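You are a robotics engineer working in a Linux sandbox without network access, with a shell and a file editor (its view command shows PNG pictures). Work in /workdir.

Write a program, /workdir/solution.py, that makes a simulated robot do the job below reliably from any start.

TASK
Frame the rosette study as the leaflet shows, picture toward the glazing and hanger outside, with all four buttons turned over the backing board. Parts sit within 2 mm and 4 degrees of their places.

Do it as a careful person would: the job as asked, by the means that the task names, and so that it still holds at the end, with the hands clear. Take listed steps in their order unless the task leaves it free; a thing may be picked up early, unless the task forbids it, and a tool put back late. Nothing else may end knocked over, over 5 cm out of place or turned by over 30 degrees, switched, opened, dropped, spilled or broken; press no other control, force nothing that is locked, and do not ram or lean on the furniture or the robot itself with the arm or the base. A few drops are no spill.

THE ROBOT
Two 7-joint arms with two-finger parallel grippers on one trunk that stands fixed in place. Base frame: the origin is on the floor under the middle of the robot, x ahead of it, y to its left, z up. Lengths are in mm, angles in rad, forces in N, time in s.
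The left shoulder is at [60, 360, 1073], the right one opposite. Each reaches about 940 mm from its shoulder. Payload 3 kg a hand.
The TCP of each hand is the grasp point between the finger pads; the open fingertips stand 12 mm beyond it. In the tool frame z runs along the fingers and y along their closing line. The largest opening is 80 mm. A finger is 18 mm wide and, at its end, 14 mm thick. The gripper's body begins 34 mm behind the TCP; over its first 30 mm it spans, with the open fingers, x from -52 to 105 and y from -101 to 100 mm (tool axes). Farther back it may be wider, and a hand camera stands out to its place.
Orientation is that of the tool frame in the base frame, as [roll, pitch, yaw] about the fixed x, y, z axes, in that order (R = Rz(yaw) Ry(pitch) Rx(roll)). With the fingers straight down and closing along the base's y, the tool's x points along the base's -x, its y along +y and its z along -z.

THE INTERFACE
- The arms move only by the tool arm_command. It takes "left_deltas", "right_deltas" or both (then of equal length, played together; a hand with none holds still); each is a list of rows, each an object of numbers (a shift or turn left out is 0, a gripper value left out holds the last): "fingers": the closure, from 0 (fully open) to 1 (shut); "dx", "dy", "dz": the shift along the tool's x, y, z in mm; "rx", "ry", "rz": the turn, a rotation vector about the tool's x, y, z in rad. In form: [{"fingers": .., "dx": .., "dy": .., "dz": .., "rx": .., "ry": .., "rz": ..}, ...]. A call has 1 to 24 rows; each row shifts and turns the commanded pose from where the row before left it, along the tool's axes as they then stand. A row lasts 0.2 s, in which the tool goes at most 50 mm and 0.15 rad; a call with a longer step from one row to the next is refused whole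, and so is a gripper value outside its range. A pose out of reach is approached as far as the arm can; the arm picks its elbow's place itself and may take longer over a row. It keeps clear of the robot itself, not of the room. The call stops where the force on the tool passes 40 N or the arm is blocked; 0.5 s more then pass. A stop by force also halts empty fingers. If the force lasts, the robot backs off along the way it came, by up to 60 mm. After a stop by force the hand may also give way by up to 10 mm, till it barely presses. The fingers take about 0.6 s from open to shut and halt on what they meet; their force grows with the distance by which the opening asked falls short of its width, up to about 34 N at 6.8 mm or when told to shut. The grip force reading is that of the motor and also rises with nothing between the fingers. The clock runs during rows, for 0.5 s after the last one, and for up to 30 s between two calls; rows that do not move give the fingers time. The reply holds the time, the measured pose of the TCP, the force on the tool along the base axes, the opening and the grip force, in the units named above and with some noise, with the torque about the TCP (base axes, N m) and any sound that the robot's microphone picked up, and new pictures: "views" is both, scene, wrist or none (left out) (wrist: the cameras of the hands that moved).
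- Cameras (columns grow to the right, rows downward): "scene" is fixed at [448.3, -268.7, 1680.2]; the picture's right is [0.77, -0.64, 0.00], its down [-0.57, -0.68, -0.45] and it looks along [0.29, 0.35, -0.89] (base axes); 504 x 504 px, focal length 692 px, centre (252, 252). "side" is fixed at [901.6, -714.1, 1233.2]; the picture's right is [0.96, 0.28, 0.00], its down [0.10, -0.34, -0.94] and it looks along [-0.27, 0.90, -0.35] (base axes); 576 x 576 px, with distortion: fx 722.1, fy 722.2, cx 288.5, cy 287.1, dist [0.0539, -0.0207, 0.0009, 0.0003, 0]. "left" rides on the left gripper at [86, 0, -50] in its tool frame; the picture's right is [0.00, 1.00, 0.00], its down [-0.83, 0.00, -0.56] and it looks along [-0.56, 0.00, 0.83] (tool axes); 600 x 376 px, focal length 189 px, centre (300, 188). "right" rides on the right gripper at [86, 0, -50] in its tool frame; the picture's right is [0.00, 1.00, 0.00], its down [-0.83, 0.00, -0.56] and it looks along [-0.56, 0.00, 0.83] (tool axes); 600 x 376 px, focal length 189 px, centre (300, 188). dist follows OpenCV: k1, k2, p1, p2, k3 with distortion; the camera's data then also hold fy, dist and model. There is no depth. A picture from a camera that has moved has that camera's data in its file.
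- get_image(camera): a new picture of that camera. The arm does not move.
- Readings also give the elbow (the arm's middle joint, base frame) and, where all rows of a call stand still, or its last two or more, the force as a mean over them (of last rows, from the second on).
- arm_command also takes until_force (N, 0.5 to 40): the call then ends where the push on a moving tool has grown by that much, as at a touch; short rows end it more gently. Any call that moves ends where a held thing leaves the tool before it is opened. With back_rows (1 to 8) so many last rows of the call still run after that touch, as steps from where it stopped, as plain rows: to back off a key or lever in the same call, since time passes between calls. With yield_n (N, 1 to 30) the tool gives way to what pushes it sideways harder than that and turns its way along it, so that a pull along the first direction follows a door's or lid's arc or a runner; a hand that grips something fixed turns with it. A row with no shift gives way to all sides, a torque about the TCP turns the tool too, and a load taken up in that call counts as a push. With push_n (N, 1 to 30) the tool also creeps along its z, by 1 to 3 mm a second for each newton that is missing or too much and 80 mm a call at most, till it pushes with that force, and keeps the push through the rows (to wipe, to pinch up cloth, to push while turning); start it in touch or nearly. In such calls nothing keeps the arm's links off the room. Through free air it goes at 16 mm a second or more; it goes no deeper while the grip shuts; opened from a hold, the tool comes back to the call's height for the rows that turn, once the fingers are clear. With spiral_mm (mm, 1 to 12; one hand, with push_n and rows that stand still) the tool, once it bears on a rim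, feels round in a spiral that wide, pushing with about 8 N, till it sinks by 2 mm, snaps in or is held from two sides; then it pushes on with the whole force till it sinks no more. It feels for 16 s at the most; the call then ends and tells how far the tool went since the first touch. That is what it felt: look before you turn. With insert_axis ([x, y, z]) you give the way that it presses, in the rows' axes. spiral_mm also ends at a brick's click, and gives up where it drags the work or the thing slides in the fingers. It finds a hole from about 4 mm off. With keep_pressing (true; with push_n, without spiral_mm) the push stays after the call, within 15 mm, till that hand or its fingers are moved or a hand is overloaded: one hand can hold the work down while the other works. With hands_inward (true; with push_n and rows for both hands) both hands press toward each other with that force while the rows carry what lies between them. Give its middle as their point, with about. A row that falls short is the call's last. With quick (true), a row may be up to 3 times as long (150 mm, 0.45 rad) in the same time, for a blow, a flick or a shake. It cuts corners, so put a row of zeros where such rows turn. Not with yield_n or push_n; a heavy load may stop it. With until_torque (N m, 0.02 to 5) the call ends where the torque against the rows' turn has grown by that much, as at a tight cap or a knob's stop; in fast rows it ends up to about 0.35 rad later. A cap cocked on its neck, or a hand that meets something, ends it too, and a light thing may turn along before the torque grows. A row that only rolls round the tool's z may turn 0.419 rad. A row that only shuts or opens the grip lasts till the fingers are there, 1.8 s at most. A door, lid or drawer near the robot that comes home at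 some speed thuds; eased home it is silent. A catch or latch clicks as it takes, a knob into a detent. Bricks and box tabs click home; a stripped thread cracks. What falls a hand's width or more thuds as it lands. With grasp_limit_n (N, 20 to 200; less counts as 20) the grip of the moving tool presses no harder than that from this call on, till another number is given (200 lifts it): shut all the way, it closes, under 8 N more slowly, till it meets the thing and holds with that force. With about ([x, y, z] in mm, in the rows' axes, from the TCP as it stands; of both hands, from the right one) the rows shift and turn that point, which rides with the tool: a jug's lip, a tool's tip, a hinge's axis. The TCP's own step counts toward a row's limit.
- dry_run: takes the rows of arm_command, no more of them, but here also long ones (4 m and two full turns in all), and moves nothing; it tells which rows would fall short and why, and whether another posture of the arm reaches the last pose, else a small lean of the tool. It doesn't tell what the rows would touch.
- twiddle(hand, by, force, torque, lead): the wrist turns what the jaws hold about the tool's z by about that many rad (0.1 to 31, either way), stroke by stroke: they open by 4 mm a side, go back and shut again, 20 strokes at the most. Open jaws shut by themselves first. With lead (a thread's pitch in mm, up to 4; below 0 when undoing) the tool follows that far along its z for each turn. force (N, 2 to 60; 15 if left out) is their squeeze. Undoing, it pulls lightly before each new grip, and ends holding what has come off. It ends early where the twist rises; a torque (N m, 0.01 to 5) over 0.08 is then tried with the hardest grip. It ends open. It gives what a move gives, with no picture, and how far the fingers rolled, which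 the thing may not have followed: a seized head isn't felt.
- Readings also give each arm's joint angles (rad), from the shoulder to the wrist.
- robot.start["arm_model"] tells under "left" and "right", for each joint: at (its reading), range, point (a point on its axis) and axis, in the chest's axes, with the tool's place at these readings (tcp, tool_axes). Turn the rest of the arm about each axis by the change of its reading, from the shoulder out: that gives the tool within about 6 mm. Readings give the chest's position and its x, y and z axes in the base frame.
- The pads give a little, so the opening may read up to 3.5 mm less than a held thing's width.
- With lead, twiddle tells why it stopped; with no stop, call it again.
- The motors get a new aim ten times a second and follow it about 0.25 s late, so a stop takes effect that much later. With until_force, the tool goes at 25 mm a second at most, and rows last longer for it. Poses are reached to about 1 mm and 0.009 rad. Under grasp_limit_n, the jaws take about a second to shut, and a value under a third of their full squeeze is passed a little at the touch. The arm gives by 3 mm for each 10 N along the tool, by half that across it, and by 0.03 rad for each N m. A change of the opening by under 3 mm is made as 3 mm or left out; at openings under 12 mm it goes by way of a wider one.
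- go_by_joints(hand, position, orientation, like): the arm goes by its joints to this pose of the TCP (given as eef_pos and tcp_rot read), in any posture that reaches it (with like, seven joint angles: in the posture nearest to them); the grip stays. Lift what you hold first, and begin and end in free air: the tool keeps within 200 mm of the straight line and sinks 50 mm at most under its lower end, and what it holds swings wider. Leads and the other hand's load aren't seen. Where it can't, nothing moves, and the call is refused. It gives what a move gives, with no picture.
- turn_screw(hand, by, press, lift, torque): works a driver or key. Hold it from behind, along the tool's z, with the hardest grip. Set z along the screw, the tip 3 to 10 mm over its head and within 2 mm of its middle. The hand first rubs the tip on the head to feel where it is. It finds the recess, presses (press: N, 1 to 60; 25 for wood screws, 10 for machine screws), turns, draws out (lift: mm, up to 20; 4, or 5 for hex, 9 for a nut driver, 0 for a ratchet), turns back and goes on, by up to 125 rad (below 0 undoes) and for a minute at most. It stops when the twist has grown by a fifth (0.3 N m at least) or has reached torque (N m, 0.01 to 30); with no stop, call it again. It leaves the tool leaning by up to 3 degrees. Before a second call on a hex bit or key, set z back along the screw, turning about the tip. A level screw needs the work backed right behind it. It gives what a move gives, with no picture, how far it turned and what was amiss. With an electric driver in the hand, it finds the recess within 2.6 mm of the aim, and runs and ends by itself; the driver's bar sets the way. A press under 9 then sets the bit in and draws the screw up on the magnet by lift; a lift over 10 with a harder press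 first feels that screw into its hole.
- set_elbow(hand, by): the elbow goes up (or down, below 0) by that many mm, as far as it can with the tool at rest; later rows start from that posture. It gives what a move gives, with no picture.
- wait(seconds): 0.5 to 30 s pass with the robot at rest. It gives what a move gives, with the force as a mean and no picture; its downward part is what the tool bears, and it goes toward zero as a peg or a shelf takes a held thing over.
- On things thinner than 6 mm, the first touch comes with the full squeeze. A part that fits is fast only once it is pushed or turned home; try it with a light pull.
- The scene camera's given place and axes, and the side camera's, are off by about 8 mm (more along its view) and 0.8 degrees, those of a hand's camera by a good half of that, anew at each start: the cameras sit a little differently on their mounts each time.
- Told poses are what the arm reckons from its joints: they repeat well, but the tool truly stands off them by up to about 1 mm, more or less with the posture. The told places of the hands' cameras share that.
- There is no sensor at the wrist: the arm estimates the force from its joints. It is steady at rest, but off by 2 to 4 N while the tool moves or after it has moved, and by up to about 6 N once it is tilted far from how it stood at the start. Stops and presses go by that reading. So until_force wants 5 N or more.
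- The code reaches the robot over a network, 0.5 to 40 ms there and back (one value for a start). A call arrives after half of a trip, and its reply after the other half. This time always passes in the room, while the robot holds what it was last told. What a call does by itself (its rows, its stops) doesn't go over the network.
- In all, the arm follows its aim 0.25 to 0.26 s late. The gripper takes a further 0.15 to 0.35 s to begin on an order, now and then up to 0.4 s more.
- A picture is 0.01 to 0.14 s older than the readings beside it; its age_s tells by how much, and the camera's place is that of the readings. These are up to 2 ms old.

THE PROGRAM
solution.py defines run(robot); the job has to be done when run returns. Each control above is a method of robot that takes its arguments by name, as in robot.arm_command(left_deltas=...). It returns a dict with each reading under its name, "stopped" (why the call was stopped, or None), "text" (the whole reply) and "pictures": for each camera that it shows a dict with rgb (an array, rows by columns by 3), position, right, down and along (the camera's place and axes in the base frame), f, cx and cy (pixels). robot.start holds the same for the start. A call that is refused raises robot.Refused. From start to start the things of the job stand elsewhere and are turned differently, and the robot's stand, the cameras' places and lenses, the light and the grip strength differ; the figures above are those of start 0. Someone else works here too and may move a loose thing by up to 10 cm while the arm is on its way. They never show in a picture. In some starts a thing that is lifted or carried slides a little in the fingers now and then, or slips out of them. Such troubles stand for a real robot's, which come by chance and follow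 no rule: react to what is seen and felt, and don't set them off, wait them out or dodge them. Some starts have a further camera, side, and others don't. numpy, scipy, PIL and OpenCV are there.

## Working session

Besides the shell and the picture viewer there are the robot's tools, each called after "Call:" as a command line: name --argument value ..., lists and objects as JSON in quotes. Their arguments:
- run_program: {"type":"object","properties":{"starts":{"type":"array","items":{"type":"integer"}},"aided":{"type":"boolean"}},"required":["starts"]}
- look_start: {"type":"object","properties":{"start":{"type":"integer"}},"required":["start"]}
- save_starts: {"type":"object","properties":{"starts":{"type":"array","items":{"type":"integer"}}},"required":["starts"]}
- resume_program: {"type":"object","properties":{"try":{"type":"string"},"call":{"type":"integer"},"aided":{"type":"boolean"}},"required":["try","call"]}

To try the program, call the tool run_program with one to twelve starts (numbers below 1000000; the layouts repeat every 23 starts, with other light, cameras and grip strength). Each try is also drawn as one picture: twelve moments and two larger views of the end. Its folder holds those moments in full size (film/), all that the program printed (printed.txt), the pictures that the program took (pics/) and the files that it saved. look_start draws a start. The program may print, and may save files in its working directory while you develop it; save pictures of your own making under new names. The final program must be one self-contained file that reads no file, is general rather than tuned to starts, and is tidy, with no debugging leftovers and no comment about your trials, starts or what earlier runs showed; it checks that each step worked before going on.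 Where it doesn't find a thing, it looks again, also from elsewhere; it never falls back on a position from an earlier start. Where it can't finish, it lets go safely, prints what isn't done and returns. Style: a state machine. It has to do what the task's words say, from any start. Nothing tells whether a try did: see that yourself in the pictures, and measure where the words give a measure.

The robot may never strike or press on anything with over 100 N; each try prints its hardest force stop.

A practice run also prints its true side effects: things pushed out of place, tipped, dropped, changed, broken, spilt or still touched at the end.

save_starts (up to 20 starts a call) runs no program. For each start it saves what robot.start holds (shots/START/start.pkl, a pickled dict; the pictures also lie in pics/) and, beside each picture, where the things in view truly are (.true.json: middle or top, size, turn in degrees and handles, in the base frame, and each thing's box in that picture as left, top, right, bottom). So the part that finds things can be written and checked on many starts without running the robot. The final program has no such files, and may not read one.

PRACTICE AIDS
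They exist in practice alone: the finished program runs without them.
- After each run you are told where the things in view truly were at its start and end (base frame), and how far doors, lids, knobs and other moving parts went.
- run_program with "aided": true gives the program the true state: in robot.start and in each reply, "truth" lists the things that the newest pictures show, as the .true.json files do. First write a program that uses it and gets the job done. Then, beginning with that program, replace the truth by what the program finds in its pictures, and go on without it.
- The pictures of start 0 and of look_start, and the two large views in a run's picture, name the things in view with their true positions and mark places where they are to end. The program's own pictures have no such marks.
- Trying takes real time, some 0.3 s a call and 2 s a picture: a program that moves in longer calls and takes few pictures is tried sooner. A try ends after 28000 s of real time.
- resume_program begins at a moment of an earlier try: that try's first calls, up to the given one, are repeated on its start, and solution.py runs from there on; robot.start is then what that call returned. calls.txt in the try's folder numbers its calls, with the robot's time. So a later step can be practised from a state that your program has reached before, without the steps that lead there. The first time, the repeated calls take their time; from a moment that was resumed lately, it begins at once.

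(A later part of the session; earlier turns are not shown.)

View /workdir/v/s0_scene.png

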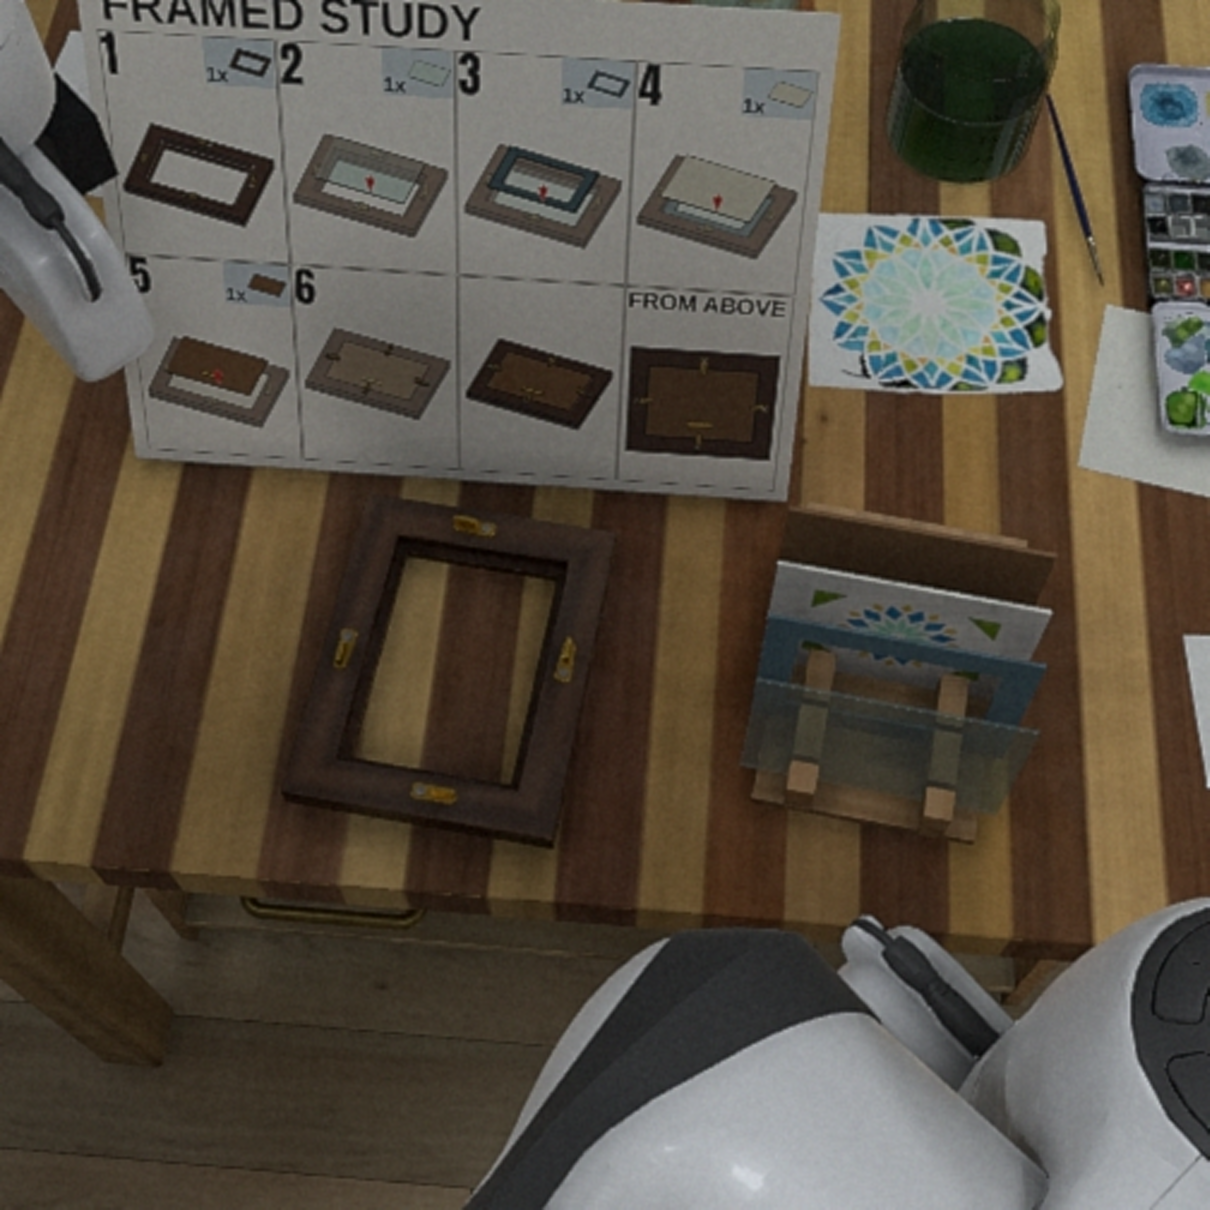

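View /workdir/v/s0_side.png

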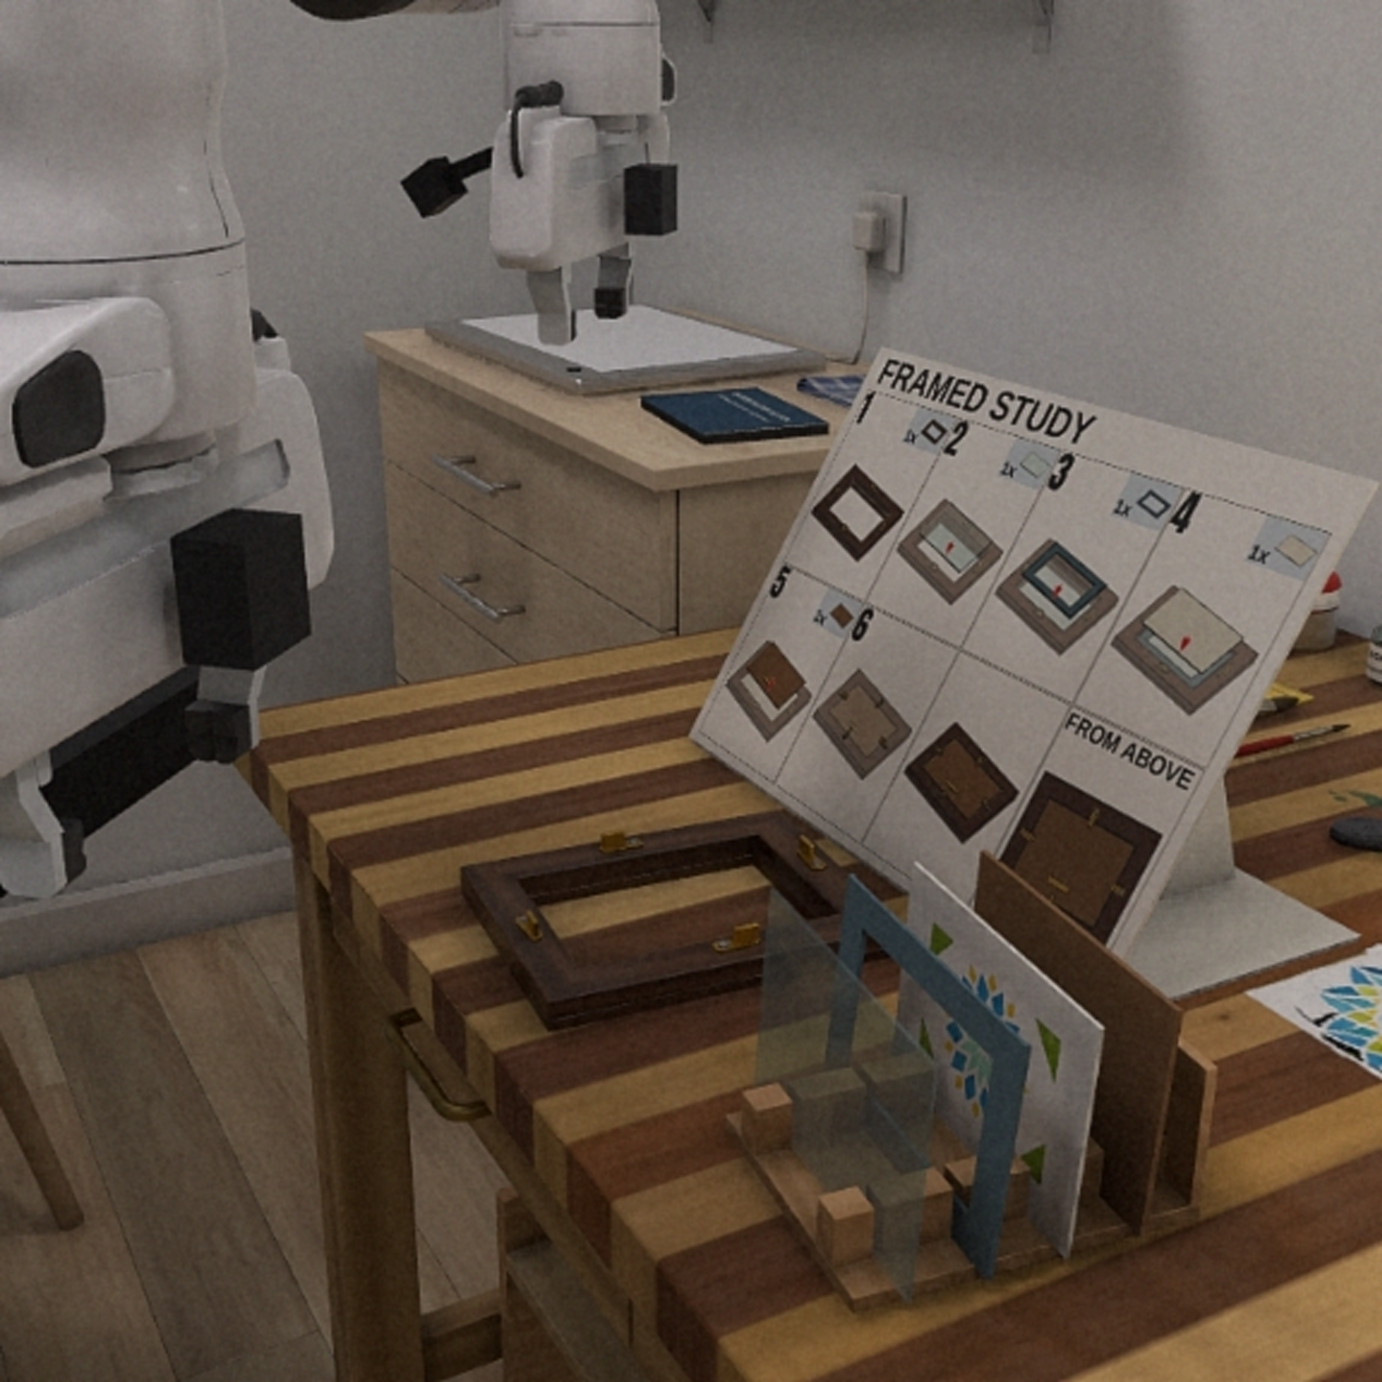

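View /workdir/v/s0_left.png

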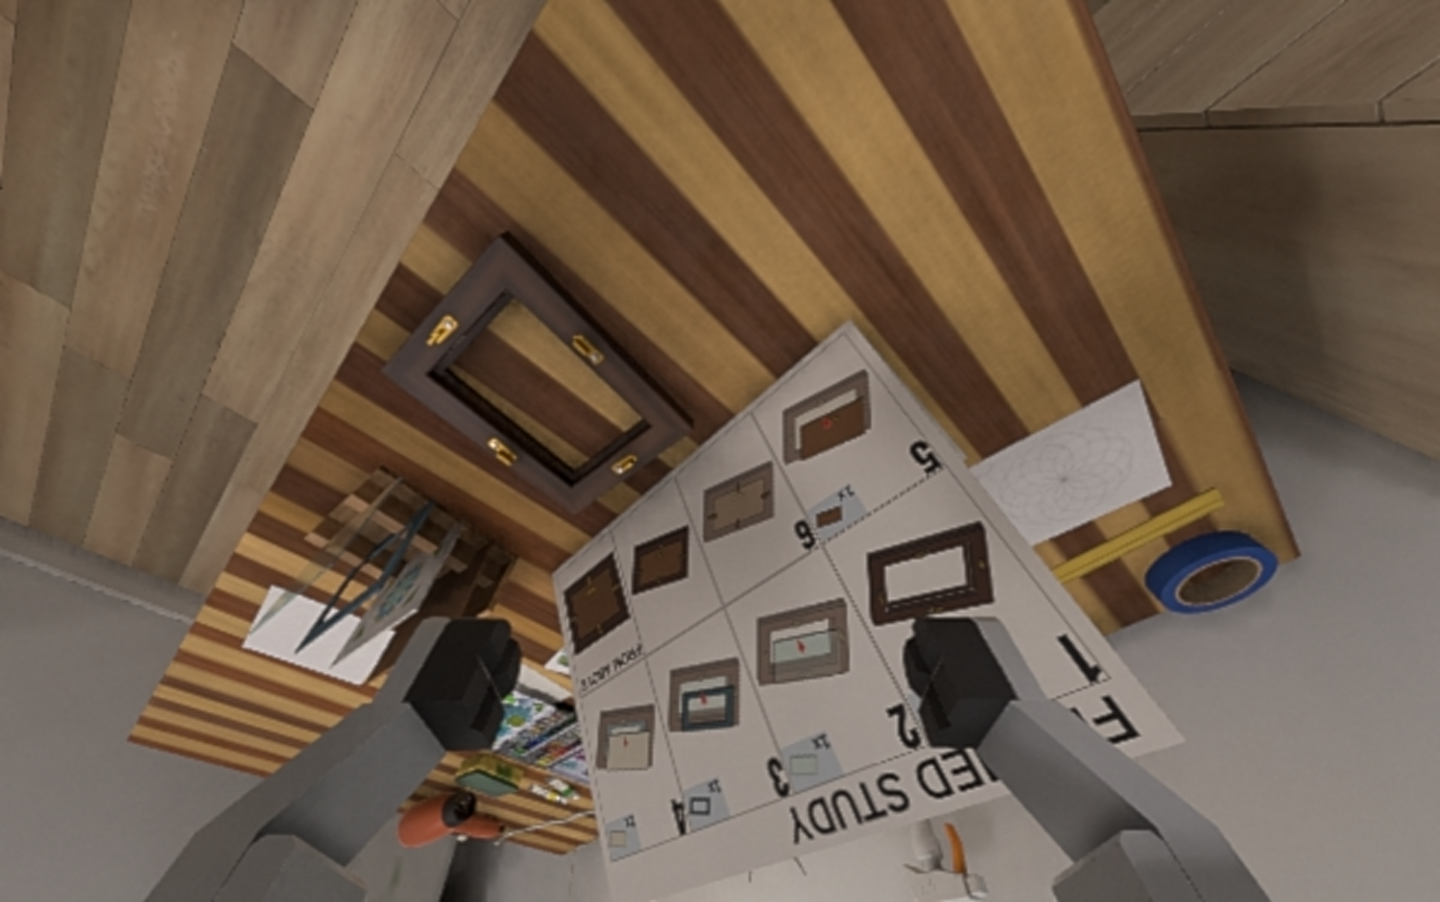

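```bash
cd /workdir; cat > t.py <<'E'
import pickle, json, numpy as np, cv2, glob
for i in range(40):
    s=pickle.load(open(f'shots/{i}/start.pkl','rb'))
    T={}
    for f in glob.glob(f'shots/{i}/pics/*.true.json'):
        for t in json.load(open(f))['things']: T[t['name']]=t
    print('==',i,list(s['pictures']),s['chest position'],s['left_eef_pos'],s['right_eef_pos'],s['pictures']['scene']['position'],s['pictures']['scene']['f'],s['pictures']['scene']['rgb'].shape,s['pictures']['left']['f'])
    if i<23 or i==23:
      for n in sorted(T):
        t=T[n]
        if 'button' in n: continue
        print('   ',n,t['centre'],t.get('size'),t.get('yaw'),t.get('tilt'),t.get('foot_top_z'))
E
python3 t.py
```

```text
== 0 ['scene', 'right', 'left', 'side'] [-0.2, -0.1, 1072.8] [551.1, 260.0, 1075.8] [610.8, -305.8, 1023.8] [ 448.3 -268.7 1680.2] 692.4 (504, 504, 3) 189.1
    backing board [873.0, -36.0, 821.0] [150.0, 106.0, 5.0] -52.0 93 [768.0, 874.0]
    brush drawer [640.0, 202.0, 648.0] None None None None
    framing leaflet [802.0, 285.0, 893.0] [420.0, 193.0, 265.0] -45.0 0 [760.0, 1025.0]
    framing rack [834.0, -66.0, 797.0] [130.0, 164.0, 75.0] -52.0 0 [760.0, 835.0]
    glazing pane [787.0, -103.0, 821.0] [150.0, 106.0, 2.0] -52.0 93 [768.0, 874.0]
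    picture frame [651.0, 113.0, 769.0] [204.0, 160.0, 18.0] 39.0 0 [760.0, 778.0]
    rosette study [844.0, -59.0, 821.0] [150.0, 106.0, 2.0] -52.0 93 [768.0, 874.0]
    window mount [817.0, -80.0, 821.0] [150.0, 106.0, 3.0] -52.0 95 [768.0, 874.0]
== 1 ['scene', 'right', 'left', 'side'] [0.0, 0.1, 1072.9] [597.6, 288.0, 1025.5] [577.6, -147.5, 1003.2] [ 490.7 -175.5 1706.3] 692.4 (504, 504, 3) 189.1
    backing board [797.0, 38.0, 821.0] [150.0, 106.0, 5.0] -45.0 93 [768.0, 874.0]
    blank sheet [948.0, -198.0, 760.0] None None None None
    brush drawer [570.0, 273.0, 648.0] None None None None
    framing leaflet [721.0, 361.0, 893.0] [420.0, 193.0, 265.0] -45.0 0 [760.0, 1025.0]
    framing rack [762.0, 2.0, 797.0] [130.0, 164.0, 75.0] -45.0 0 [760.0, 835.0]
    glazing pane [720.0, -40.0, 821.0] [150.0, 106.0, 2.0] -45.0 93 [768.0, 874.0]
    picture frame [595.0, 159.0, 769.0] [204.0, 160.0, 18.0] -38.0 0 [760.0, 778.0]
    rosette study [771.0, 11.0, 821.0] [150.0, 106.0, 2.0] -45.0 93 [768.0, 874.0]
    window mount [747.0, -13.0, 821.0] [150.0, 106.0, 3.0] -45.0 95 [768.0, 874.0]
== 2 ['scene', 'right', 'left', 'side'] [0.2, -0.1, 1073.1] [537.0, 112.3, 1028.1] [526.4, -297.6, 1084.5] [ 398.4 -192.8 1734.4] 646.9 (504, 504, 3) 189.1
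    backing board [795.0, -114.0, 821.0] [150.0, 106.0, 5.0] -11.0 93 [768.0, 874.0]
    brush drawer [570.0, 131.0, 648.0] None None None None
    framing leaflet [721.0, 219.0, 893.0] [420.0, 193.0, 265.0] -45.0 0 [760.0, 1025.0]
    framing rack [785.0, -162.0, 797.0] [130.0, 164.0, 75.0] -11.0 0 [760.0, 835.0]
    glazing pane [774.0, -221.0, 821.0] [150.0, 106.0, 2.0] -11.0 93 [768.0, 874.0]
    picture frame [572.0, 40.0, 769.0] [204.0, 160.0, 18.0] -60.0 0 [760.0, 778.0]
    rosette study [788.0, -150.0, 821.0] [150.0, 106.0, 2.0] -11.0 93 [768.0, 874.0]
    window mount [781.0, -184.0, 821.0] [150.0, 106.0, 3.0] -11.0 95 [768.0, 874.0]
== 3 ['scene', 'right', 'left', 'side'] [-0.0, 0.0, 1073.0] [590.0, 108.1, 1107.2] [465.4, -358.0, 1070.6] [ 352.6 -143.6 1718.3] 554.5 (504, 504, 3) 189.1
    backing board [886.0, -189.0, 821.0] [150.0, 106.0, 5.0] -40.0 93 [768.0, 874.0]
    framing leaflet [793.0, 137.0, 893.0] [420.0, 193.0, 265.0] -45.0 0 [760.0, 1025.0]
    glazing pane [815.0, -272.0, 821.0] [150.0, 106.0, 2.0] -40.0 93 [768.0, 874.0]
    picture frame [693.0, -88.0, 769.0] [204.0, 160.0, 18.0] -144.0 0 [760.0, 778.0]
    rosette study [862.0, -217.0, 821.0] [150.0, 106.0, 2.0] -40.0 93 [768.0, 874.0]
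    window mount [840.0, -244.0, 821.0] [150.0, 106.0, 3.0] -40.0 95 [768.0, 874.0]
== 4 ['scene', 'right', 'left', 'side'] [-0.0, 0.2, 1073.0] [627.0, 215.7, 1085.8] [494.4, -251.2, 1019.6] [ 444.4 -126.  1743.2] 497.5 (504, 504, 3) 189.1
    backing board [910.0, -155.0, 821.0] [150.0, 106.0, 5.0] -67.0 93 [768.0, 874.0]
    brush drawer [640.0, 132.0, 648.0] None None None None
    framing leaflet [792.0, 219.0, 893.0] [420.0, 193.0, 265.0] -45.0 0 [760.0, 1025.0]
    glazing pane [810.0, -198.0, 821.0] [150.0, 106.0, 2.0] -67.0 93 [768.0, 874.0]
    picture frame [661.0, 1.0, 769.0] [204.0, 160.0, 18.0] 124.0 0 [760.0, 778.0]
    rosette study [876.0, -169.0, 821.0] [150.0, 106.0, 2.0] -67.0 93 [768.0, 874.0]
    window mount [844.0, -183.0, 821.0] [150.0, 106.0, 3.0] -67.0 95 [768.0, 874.0]
== 5 ['scene', 'right', 'left', 'side'] [0.1, 0.1, 1073.0] [482.8, -45.2, 1005.7] [362.2, -493.7, 1070.2] [ 267.6 -188.9 1688.4] 611.1 (504, 504, 3) 189.1
    backing board [547.0, -465.0, 821.0] [150.0, 106.0, 5.0] -72.0 93 [768.0, 874.0]
    brush drawer [546.0, -210.0, 648.0] None None None None
    framing leaflet [726.0, -258.0, 893.0] [420.0, 193.0, 265.0] -90.0 0 [760.0, 1025.0]
    framing rack [500.0, -480.0, 797.0] [130.0, 164.0, 75.0] -72.0 0 [760.0, 835.0]
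    glazing pane [443.0, -498.0, 821.0] [150.0, 106.0, 2.0] -72.0 93 [768.0, 874.0]
    picture frame [486.0, -218.0, 769.0] [204.0, 160.0, 18.0] -155.0 0 [760.0, 778.0]
    rosette study [511.0, -476.0, 821.0] [150.0, 106.0, 2.0] -72.0 93 [768.0, 874.0]
    window mount [479.0, -487.0, 821.0] [150.0, 106.0, 3.0] -72.0 95 [768.0, 874.0]
== 6 ['scene', 'right', 'left', 'side'] [-0.0, -0.1, 1073.1] [574.2, 266.5, 1097.6] [510.2, -208.1, 1054.0] [ 289.1 -166.4 1687.7] 648.3 (504, 504, 3) 189.1
    backing board [779.0, -31.0, 821.0] [150.0, 106.0, 5.0] -26.0 93 [768.0, 874.0]
    framing leaflet [721.0, 290.0, 893.0] [420.0, 193.0, 265.0] -45.0 0 [760.0, 1025.0]
    framing rack [758.0, -75.0, 797.0] [130.0, 164.0, 75.0] -26.0 0 [760.0, 835.0]
    glazing pane [732.0, -129.0, 821.0] [150.0, 106.0, 2.0] -26.0 93 [768.0, 874.0]
    picture frame [553.0, 124.0, 769.0] [204.0, 160.0, 18.0] 102.0 0 [760.0, 778.0]
    rosette study [763.0, -64.0, 821.0] [150.0, 106.0, 2.0] -26.0 93 [768.0, 874.0]
    window mount [748.0, -95.0, 821.0] [150.0, 106.0, 3.0] -26.0 95 [768.0, 874.0]
== 7 ['scene', 'right', 'left', 'side'] [-0.1, -0.1, 1072.9] [541.4, 155.1, 1083.0] [622.3, -308.8, 1082.6] [ 606.8 -360.8 1684.6] 641.0 (504, 504, 3) 189.1
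    backing board [828.0, -73.0, 821.0] [150.0, 106.0, 5.0] -47.0 93 [768.0, 874.0]
    brush drawer [605.0, 167.0, 648.0] None None None None
    framing leaflet [756.0, 255.0, 893.0] [420.0, 193.0, 265.0] -45.0 0 [760.0, 1025.0]
    framing rack [792.0, -106.0, 797.0] [130.0, 164.0, 75.0] -47.0 0 [760.0, 835.0]
    glazing pane [749.0, -147.0, 821.0] [150.0, 106.0, 2.0] -47.0 93 [768.0, 874.0]
    picture frame [583.0, 93.0, 769.0] [204.0, 160.0, 18.0] 147.0 0 [760.0, 778.0]
    rosette study [801.0, -98.0, 821.0] [150.0, 106.0, 2.0] -47.0 93 [768.0, 874.0]
    window mount [776.0, -122.0, 821.0] [150.0, 106.0, 3.0] -47.0 95 [768.0, 874.0]
== 8 ['scene', 'right', 'left', 'side'] [-0.1, 0.1, 1073.1] [549.3, 258.0, 1036.2] [587.2, -333.6, 1049.9] [ 562.9 -307.3 1685.8] 670.6 (504, 504, 3) 189.1
    backing board [760.0, -15.0, 821.0] [150.0, 106.0, 5.0] -26.0 93 [768.0, 874.0]
    brush drawer [570.0, 202.0, 648.0] None None None None
    framing leaflet [724.0, 287.0, 893.0] [420.0, 193.0, 265.0] -44.0 0 [760.0, 1025.0]
    framing rack [738.0, -60.0, 797.0] [130.0, 164.0, 75.0] -26.0 0 [760.0, 835.0]
    glazing pane [713.0, -113.0, 821.0] [150.0, 106.0, 2.0] -26.0 93 [768.0, 874.0]
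    picture frame [586.0, 79.0, 769.0] [204.0, 160.0, 18.0] 34.0 0 [760.0, 778.0]
    rosette study [744.0, -48.0, 821.0] [150.0, 106.0, 2.0] -26.0 93 [768.0, 874.0]
    window mount [729.0, -79.0, 821.0] [150.0, 106.0, 3.0] -26.0 95 [768.0, 874.0]
== 9 ['scene', 'right', 'left', 'side'] [0.0, 0.1, 1073.1] [508.6, 211.1, 1019.4] [520.0, -281.3, 1041.6] [ 435.9  -91.8 1757.3] 584.4 (504, 504, 3) 189.1
    backing board [781.0, -87.0, 821.0] [150.0, 106.0, 5.0] -83.0 93 [768.0, 874.0]
    blank sheet [730.0, -360.0, 760.0] None None None None
    framing rack [732.0, -93.0, 797.0] [130.0, 164.0, 75.0] -83.0 0 [760.0, 835.0]
    glazing pane [673.0, -100.0, 821.0] [150.0, 106.0, 2.0] -83.0 93 [768.0, 874.0]
    picture frame [723.0, 142.0, 769.0] [204.0, 160.0, 18.0] -94.0 0 [760.0, 778.0]
    rosette study [745.0, -92.0, 821.0] [150.0, 106.0, 2.0] -83.0 93 [768.0, 874.0]
    window mount [710.0, -96.0, 821.0] [150.0, 106.0, 3.0] -83.0 95 [768.0, 874.0]
== 10 ['scene', 'right', 'left', 'side'] [-0.1, -0.0, 1073.2] [583.9, -38.0, 1015.9] [407.0, -493.1, 1069.6] [ 594.3 -554.4 1707.3] 430.1 (504, 504, 3) 189.1
    backing board [536.0, -582.0, 821.0] [150.0, 106.0, 5.0] -84.0 93 [768.0, 874.0]
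    blank sheet [480.0, -810.0, 760.0] None None None None
    brush drawer [546.0, -210.0, 648.0] None None None None
    framing leaflet [714.0, -261.0, 893.0] [420.0, 193.0, 265.0] -91.0 0 [760.0, 1025.0]
    framing rack [487.0, -587.0, 797.0] [130.0, 164.0, 75.0] -84.0 0 [760.0, 835.0]
    glazing pane [428.0, -594.0, 821.0] [150.0, 106.0, 2.0] -84.0 93 [768.0, 874.0]
    pencil sketch [910.0, 0.0, 760.0] None None None None
    picture frame [487.0, -285.0, 769.0] [204.0, 160.0, 18.0] -99.0 0 [760.0, 778.0]
    rosette study [499.0, -586.0, 821.0] [150.0, 106.0, 2.0] -84.0 93 [768.0, 874.0]
    sketching pencil [940.0, -147.0, 764.0] [170.0, 7.0, 8.0] 4.0 30 [758.0, 769.0]
    window mount [465.0, -590.0, 821.0] [150.0, 106.0, 3.0] -84.0 95 [768.0, 874.0]
== 11 ['scene', 'right', 'left', 'side'] [0.1, 0.0, 1072.9] [408.1, -40.5, 1074.7] [405.2, -454.5, 1035.8] [ 571.8 -632.6 2041.9] 692.4 (504, 504, 3) 189.1
    backing board [535.0, -580.0, 821.0] [150.0, 106.0, 5.0] -123.0 93 [768.0, 874.0]
    framing leaflet [715.0, -256.0, 893.0] [420.0, 193.0, 265.0] -90.0 0 [760.0, 1025.0]
    framing rack [494.0, -553.0, 797.0] [130.0, 164.0, 75.0] -123.0 0 [760.0, 835.0]
    glazing pane [444.0, -521.0, 821.0] [150.0, 106.0, 2.0] -123.0 93 [768.0, 874.0]
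    picture frame [489.0, -255.0, 769.0] [204.0, 160.0, 18.0] -179.0 0 [760.0, 778.0]
    rosette study [504.0, -560.0, 821.0] [150.0, 106.0, 2.0] -123.0 93 [768.0, 874.0]
    window mount [475.0, -541.0, 821.0] [150.0, 106.0, 3.0] -123.0 95 [768.0, 874.0]
== 12 ['scene', 'right', 'left', 'side'] [0.2, 0.0, 1073.1] [629.5, 238.2, 1087.6] [579.3, -290.4, 1046.1] [ 498.8 -524.6 1998.8] 692.4 (504, 504, 3) 189.1
    backing board [875.0, -119.0, 821.0] [150.0, 106.0, 5.0] -63.0 93 [768.0, 874.0]
    framing leaflet [798.0, 205.0, 893.0] [420.0, 193.0, 265.0] -46.0 0 [760.0, 1025.0]
    framing rack [831.0, -142.0, 797.0] [130.0, 164.0, 75.0] -63.0 0 [760.0, 835.0]
    glazing pane [778.0, -169.0, 821.0] [150.0, 106.0, 2.0] -63.0 93 [768.0, 874.0]
    picture frame [652.0, 27.0, 769.0] [204.0, 160.0, 18.0] -51.0 0 [760.0, 778.0]
    rosette study [842.0, -136.0, 821.0] [150.0, 106.0, 2.0] -63.0 93 [768.0, 874.0]
    window mount [811.0, -152.0, 821.0] [150.0, 106.0, 3.0] -63.0 95 [768.0, 874.0]
== 13 ['scene', 'right', 'left', 'side'] [0.2, -0.2, 1073.1] [512.1, 154.8, 1075.9] [491.9, -184.0, 1088.8] [ 541.6 -207.3 1713.7] 642.0 (504, 504, 3) 189.1
    backing board [845.0, -23.0, 821.0] [150.0, 106.0, 5.0] -31.0 93 [768.0, 874.0]
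    brush drawer [640.0, 202.0, 648.0] None None None None
    framing leaflet [792.0, 277.0, 893.0] [420.0, 193.0, 265.0] -44.0 0 [760.0, 1025.0]
    glazing pane [790.0, -117.0, 821.0] [150.0, 106.0, 2.0] -31.0 93 [768.0, 874.0]
    picture frame [634.0, 103.0, 769.0] [204.0, 160.0, 18.0] -123.0 0 [760.0, 778.0]
    rosette study [826.0, -55.0, 821.0] [150.0, 106.0, 2.0] -31.0 93 [768.0, 874.0]
    window mount [809.0, -85.0, 821.0] [150.0, 106.0, 3.0] -31.0 95 [768.0, 874.0]
== 14 ['scene', 'right', 'left', 'side'] [-0.0, 0.1, 1072.9] [544.1, 122.4, 1086.4] [562.5, -346.3, 1074.6] [ 614.  -328.3 1729.2] 664.3 (504, 504, 3) 189.1
    backing board [838.0, -75.0, 821.0] [150.0, 106.0, 5.0] -19.0 93 [768.0, 874.0]
    brush drawer [605.0, 167.0, 648.0] None None None None
    framing leaflet [765.0, 252.0, 893.0] [420.0, 193.0, 265.0] -44.0 0 [760.0, 1025.0]
    glazing pane [802.0, -178.0, 821.0] [150.0, 106.0, 2.0] -19.0 93 [768.0, 874.0]
    picture frame [658.0, 21.0, 769.0] [204.0, 160.0, 18.0] 53.0 0 [760.0, 778.0]
    rosette study [825.0, -110.0, 821.0] [150.0, 106.0, 2.0] -19.0 93 [768.0, 874.0]
    window mount [814.0, -142.0, 821.0] [150.0, 106.0, 3.0] -19.0 95 [768.0, 874.0]
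== 15 ['scene', 'right', 'left', 'side'] [-0.1, -0.1, 1072.9] [526.4, 253.4, 1015.9] [499.4, -204.1, 1083.6] [ 526.  -134.1 1744.5] 692.4 (504, 504, 3) 189.1
    backing board [840.0, -32.0, 821.0] [150.0, 106.0, 5.0] -75.0 93 [768.0, 874.0]
    brush drawer [605.0, 238.0, 648.0] None None None None
    framing leaflet [756.0, 325.0, 893.0] [420.0, 193.0, 265.0] -45.0 0 [760.0, 1025.0]
    glazing pane [735.0, -60.0, 821.0] [150.0, 106.0, 2.0] -75.0 93 [768.0, 874.0]
    picture frame [570.0, 173.0, 769.0] [204.0, 160.0, 18.0] 34.0 0 [760.0, 778.0]
    rosette study [804.0, -41.0, 821.0] [150.0, 106.0, 2.0] -75.0 93 [768.0, 874.0]
    window mount [771.0, -50.0, 821.0] [150.0, 106.0, 3.0] -75.0 95 [768.0, 874.0]
== 16 ['scene', 'right', 'left', 'side'] [-0.0, -0.0, 1073.0] [643.0, 221.7, 1049.5] [627.5, -242.5, 1025.5] [ 179.4  -69.2 1705.6] 692.4 (504, 504, 3) 189.1
    backing board [603.0, -124.0, 821.0] [150.0, 106.0, 5.0] -79.0 93 [768.0, 874.0]
    blank sheet [530.0, -360.0, 760.0] None None None None
    bronze pan [861.0, -275.0, 767.0] [16.0, 18.0, 10.0] -90.0 0 [763.0, 772.0]
    copper pan [861.0, -291.0, 767.0] [16.0, 18.0, 10.0] -90.0 0 [763.0, 772.0]
    framing leaflet [762.0, 191.0, 893.0] [420.0, 193.0, 265.0] -88.0 0 [760.0, 1025.0]
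    framing rack [555.0, -133.0, 797.0] [130.0, 164.0, 75.0] -79.0 0 [760.0, 835.0]
    glazing pane [496.0, -145.0, 821.0] [150.0, 106.0, 2.0] -79.0 93 [768.0, 874.0]
    mixing flap [790.0, -365.0, 772.0] None None None None
    paper towel [770.0, -295.0, 760.0] None None None None
    picture frame [507.0, 163.0, 769.0] [204.0, 160.0, 18.0] -88.0 0 [760.0, 778.0]
    rosette study [567.0, -131.0, 821.0] [150.0, 106.0, 2.0] -79.0 93 [768.0, 874.0]
    window mount [533.0, -138.0, 821.0] [150.0, 106.0, 3.0] -79.0 95 [768.0, 874.0]
== 17 ['scene', 'right', 'left', 'side'] [0.1, -0.1, 1073.1] [595.1, 321.7, 1069.1] [532.3, -226.6, 1007.0] [ 403.9 -104.8 1713.2] 635.0 (504, 504, 3) 189.1
    backing board [843.0, 5.0, 821.0] [150.0, 106.0, 5.0] -52.0 93 [768.0, 874.0]
    brush drawer [605.0, 238.0, 648.0] None None None None
    framing leaflet [756.0, 325.0, 893.0] [420.0, 193.0, 265.0] -45.0 0 [760.0, 1025.0]
    framing rack [804.0, -26.0, 797.0] [130.0, 164.0, 75.0] -52.0 0 [760.0, 835.0]
    glazing pane [757.0, -63.0, 821.0] [150.0, 106.0, 2.0] -52.0 93 [768.0, 874.0]
    picture frame [566.0, 183.0, 769.0] [204.0, 160.0, 18.0] 99.0 0 [760.0, 778.0]
    rosette study [813.0, -18.0, 821.0] [150.0, 106.0, 2.0] -52.0 93 [768.0, 874.0]
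    window mount [786.0, -39.0, 821.0] [150.0, 106.0, 3.0] -52.0 95 [768.0, 874.0]
== 18 ['scene', 'right', 'left', 'side'] [-0.1, 0.1, 1073.1] [479.8, 70.8, 1034.4] [569.9, -344.5, 1005.8] [ 410.5 -318.8 1707.8] 692.4 (504, 504, 3) 189.1
    backing board [785.0, -150.0, 821.0] [150.0, 106.0, 5.0] -27.0 93 [768.0, 874.0]
    brush drawer [570.0, 61.0, 648.0] None None None None
    framing leaflet [730.0, 151.0, 893.0] [420.0, 193.0, 265.0] -45.0 0 [760.0, 1025.0]
    framing rack [762.0, -194.0, 797.0] [130.0, 164.0, 75.0] -27.0 0 [760.0, 835.0]
    glazing pane [735.0, -247.0, 821.0] [150.0, 106.0, 2.0] -27.0 93 [768.0, 874.0]
    picture frame [580.0, -10.0, 769.0] [204.0, 160.0, 18.0] 152.0 0 [760.0, 778.0]
    rosette study [768.0, -183.0, 821.0] [150.0, 106.0, 2.0] -27.0 93 [768.0, 874.0]
    window mount [752.0, -214.0, 821.0] [150.0, 106.0, 3.0] -27.0 95 [768.0, 874.0]
== 19 ['scene', 'right', 'left', 'side'] [-0.0, -0.1, 1072.9] [481.5, -59.5, 1037.6] [433.7, -512.9, 1030.3] [ 610.7 -528.2 2061.9] 692.4 (504, 504, 3) 189.1
    backing board [486.0, -613.0, 821.0] [150.0, 106.0, 5.0] -73.0 93 [768.0, 874.0]
    blank sheet [430.0, -860.0, 760.0] None None None None
    brush drawer [496.0, -260.0, 648.0] None None None None
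    flower painting [743.0, -620.0, 761.0] None None None None
    framing leaflet [665.0, -305.0, 893.0] [420.0, 193.0, 265.0] -90.0 0 [760.0, 1025.0]
    framing rack [438.0, -627.0, 797.0] [130.0, 164.0, 75.0] -73.0 0 [760.0, 835.0]
    glazing pane [381.0, -644.0, 821.0] [150.0, 106.0, 2.0] -73.0 93 [768.0, 874.0]
    picture frame [442.0, -304.0, 769.0] [204.0, 160.0, 18.0] -94.0 0 [760.0, 778.0]
    rosette study [450.0, -623.0, 821.0] [150.0, 106.0, 2.0] -73.0 93 [768.0, 874.0]
    window mount [417.0, -633.0, 821.0] [150.0, 106.0, 3.0] -73.0 95 [768.0, 874.0]
== 20 ['scene', 'right', 'left', 'side'] [-0.1, 0.2, 1073.0] [551.2, 184.3, 1036.6] [451.7, -302.4, 1077.3] [ 641.9 -361.8 1702.4] 582.2 (504, 504, 3) 189.1
    backing board [875.0, -100.0, 821.0] [150.0, 106.0, 5.0] -41.0 93 [768.0, 874.0]
    brush drawer [676.0, 96.0, 648.0] None None None None
    framing leaflet [827.0, 184.0, 893.0] [420.0, 193.0, 265.0] -45.0 0 [760.0, 1025.0]
    glazing pane [803.0, -182.0, 821.0] [150.0, 106.0, 2.0] -41.0 93 [768.0, 874.0]
    picture frame [622.0, 64.0, 769.0] [204.0, 160.0, 18.0] -66.0 0 [760.0, 778.0]
    rosette study [851.0, -128.0, 821.0] [150.0, 106.0, 2.0] -41.0 93 [768.0, 874.0]
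    window mount [828.0, -154.0, 821.0] [150.0, 106.0, 3.0] -41.0 95 [768.0, 874.0]
== 21 ['scene', 'right', 'left', 'side'] [-0.0, -0.0, 1073.1] [514.1, 223.0, 1011.9] [597.5, -285.2, 1069.3] [ 558.   124.9 1751.1] 582.8 (504, 504, 3) 189.1
    backing board [847.0, -29.0, 821.0] [150.0, 106.0, 5.0] -63.0 93 [768.0, 874.0]
    brush drawer [605.0, 237.0, 648.0] None None None None
    framing leaflet [756.0, 325.0, 893.0] [420.0, 193.0, 265.0] -45.0 0 [760.0, 1025.0]
    framing rack [803.0, -52.0, 797.0] [130.0, 164.0, 75.0] -63.0 0 [760.0, 835.0]
    glazing pane [750.0, -79.0, 821.0] [150.0, 106.0, 2.0] -63.0 93 [768.0, 874.0]
    picture frame [633.0, 118.0, 769.0] [204.0, 160.0, 18.0] 163.0 0 [760.0, 778.0]
    rosette study [814.0, -46.0, 821.0] [150.0, 106.0, 2.0] -63.0 93 [768.0, 874.0]
    window mount [783.0, -62.0, 821.0] [150.0, 106.0, 3.0] -63.0 95 [768.0, 874.0]
== 22 ['scene', 'right', 'left', 'side'] [0.1, 0.0, 1073.0] [608.7, 212.4, 1102.6] [507.3, -233.4, 1013.1] [ 445.    -9.7 1732.8] 626.1 (504, 504, 3) 189.1
    backing board [815.0, -142.0, 821.0] [150.0, 106.0, 5.0] -105.0 93 [768.0, 874.0]
    blank sheet [730.0, -360.0, 760.0] None None None None
    framing leaflet [965.0, 195.0, 893.0] [420.0, 193.0, 265.0] -90.0 0 [760.0, 1025.0]
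    framing rack [768.0, -129.0, 797.0] [130.0, 164.0, 75.0] -105.0 0 [760.0, 835.0]
    glazing pane [710.0, -114.0, 821.0] [150.0, 106.0, 2.0] -105.0 93 [768.0, 874.0]
    picture frame [736.0, 130.0, 769.0] [204.0, 160.0, 18.0] -112.0 0 [760.0, 778.0]
    rosette study [780.0, -132.0, 821.0] [150.0, 106.0, 2.0] -105.0 93 [768.0, 874.0]
    window mount [746.0, -123.0, 821.0] [150.0, 106.0, 3.0] -105.0 95 [768.0, 874.0]
== 23 ['scene', 'right', 'left', 'side'] [-0.0, 0.1, 1073.0] [607.2, 302.5, 1017.5] [630.0, -232.1, 1003.3] [ 620.3 -261.6 1703.1] 680.5 (504, 504, 3) 189.1
    backing board [873.0, -36.0, 821.0] [150.0, 106.0, 5.0] -52.0 93 [768.0, 874.0]
    brush drawer [640.0, 202.0, 648.0] None None None None
    framing leaflet [802.0, 285.0, 893.0] [420.0, 193.0, 265.0] -45.0 0 [760.0, 1025.0]
    framing rack [834.0, -66.0, 797.0] [130.0, 164.0, 75.0] -52.0 0 [760.0, 835.0]
    glazing pane [787.0, -103.0, 821.0] [150.0, 106.0, 2.0] -52.0 93 [768.0, 874.0]
    mop brush [928.0, 486.0, 766.0] [205.0, 12.0, 13.0] 48.0 18 [758.0, 775.0]
    pencil sketch [749.0, 608.0, 760.0] None None None None
    picture frame [651.0, 113.0, 769.0] [204.0, 160.0, 18.0] 39.0 0 [760.0, 778.0]
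    rosette study [844.0, -59.0, 821.0] [150.0, 106.0, 2.0] -52.0 93 [768.0, 874.0]
    sketching pencil [875.0, 526.0, 764.0] [170.0, 7.0, 8.0] 49.0 30 [758.0, 769.0]
    window mount [817.0, -80.0, 821.0] [150.0, 106.0, 3.0] -52.0 95 [768.0, 874.0]
== 24 ['scene', 'right', 'left', 'side'] [0.1, -0.0, 1072.8] [553.1, 219.8, 1085.7] [531.8, -152.3, 1014.3] [ 429.  -169.5 1699.1] 692.4 (504, 504, 3) 189.1
== 25 ['scene', 'right', 'left', 'side'] [0.1, 0.0, 1073.0] [664.1, 149.6, 1057.8] [540.0, -368.9, 1046.8] [ 424.7 -159.4 1747.7] 574.5 (504, 504, 3) 189.1
== 26 ['scene', 'right', 'left', 'side'] [-0.1, 0.0, 1073.1] [652.7, 128.8, 1068.3] [515.8, -351.4, 1015.0] [ 467.3 -203.4 1736. ] 496.8 (504, 504, 3) 189.1
== 27 ['scene', 'right', 'left', 'side'] [0.2, -0.0, 1073.0] [565.1, 151.6, 1055.1] [472.7, -335.9, 1035.5] [ 493.3 -495.2 2079.4] 692.4 (504, 504, 3) 189.1
== 28 ['scene', 'right', 'left', 'side'] [-0.0, -0.0, 1073.0] [478.5, -80.2, 1056.2] [351.6, -545.1, 1080.6] [  28.8 -171.3 1994.6] 692.4 (504, 504, 3) 189.1
== 29 ['scene', 'right', 'left', 'side'] [-0.1, -0.1, 1073.1] [635.5, 194.8, 1026.2] [493.1, -225.7, 1059.9] [ 477.3 -266.3 1709.5] 688.1 (504, 504, 3) 189.1
== 30 ['scene', 'right', 'left', 'side'] [0.1, 0.0, 1073.1] [558.4, 235.0, 1019.1] [471.1, -277.6, 1060.2] [ 505.7 -308.6 1717. ] 692.4 (504, 504, 3) 189.1
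== 31 ['scene', 'right', 'left', 'side'] [-0.0, 0.1, 1073.3] [518.2, 210.4, 1057.2] [501.0, -241.3, 1051.8] [ 638.8  -81.4 1737. ] 607.1 (504, 504, 3) 189.1
== 32 ['scene', 'right', 'left', 'side'] [0.1, -0.0, 1073.2] [484.9, 191.0, 1079.4] [465.5, -233.3, 1053.7] [ 475.6  203.3 1743.2] 499.8 (504, 504, 3) 189.1
== 33 ['scene', 'right', 'left', 'side'] [-0.2, -0.1, 1073.1] [594.0, -29.0, 1081.9] [386.9, -406.3, 1070.8] [ 676.7 -509.  1720. ] 498.5 (504, 504, 3) 189.1
== 34 ['scene', 'right', 'left', 'side'] [-0.1, 0.2, 1072.9] [407.6, -46.8, 1086.3] [384.8, -442.7, 1099.8] [ 481.3 -470.8 1725.5] 441.0 (504, 504, 3) 189.1
== 35 ['scene', 'right', 'left', 'side'] [0.1, -0.1, 1073.0] [643.3, 260.1, 1062.7] [518.5, -355.0, 1065.4] [ 364.6 -242.9 1707.5] 643.6 (504, 504, 3) 189.1
== 36 ['scene', 'right', 'left', 'side'] [-0.2, 0.1, 1072.9] [508.4, 210.2, 1030.0] [619.9, -265.3, 1071.6] [ 390.9 -156.2 1683.3] 674.4 (504, 504, 3) 189.1
== 37 ['scene', 'right', 'left', 'side'] [0.1, 0.0, 1073.0] [549.0, 223.4, 1012.1] [586.8, -266.2, 1042.5] [ 750.9 -128.3 1747. ] 518.7 (504, 504, 3) 189.1
== 38 ['scene', 'right', 'left', 'side'] [-0.1, 0.1, 1073.0] [543.5, 237.1, 1108.4] [585.5, -242.8, 1100.7] [ 555.1 -240.1 1712. ] 608.6 (504, 504, 3) 189.1
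== 39 ['scene', 'right', 'left', 'side'] [0.1, 0.0, 1072.9] [543.5, 153.9, 1075.4] [584.6, -282.8, 1081.7] [  75.6  -95.4 2058.9] 692.4 (504, 504, 3) 189.1
```

```bash
cd /workdir; cat > t.py <<'E'
import pickle, json, numpy as np, cv2, glob
for cam in ['scene','side']:
  for k in range(2):
    ims=[]
    for i in range(k*12,k*12+12):
        s=pickle.load(open(f'shots/{i}/start.pkl','rb'))
        im=cv2.resize(s['pictures'][cam]['rgb'][...,::-1],(504,504)).copy()
        cv2.putText(im,str(i),(5,25),0,0.9,(0,255,255),2)
        ims.append(im)
    cv2.imwrite(f'v/{cam}_{k}.jpg',np.vstack([np.hstack(ims[r*4:r*4+4]) for r in range(3)]),[1,90])
E
python3 t.py
```

```text
(no output)
```

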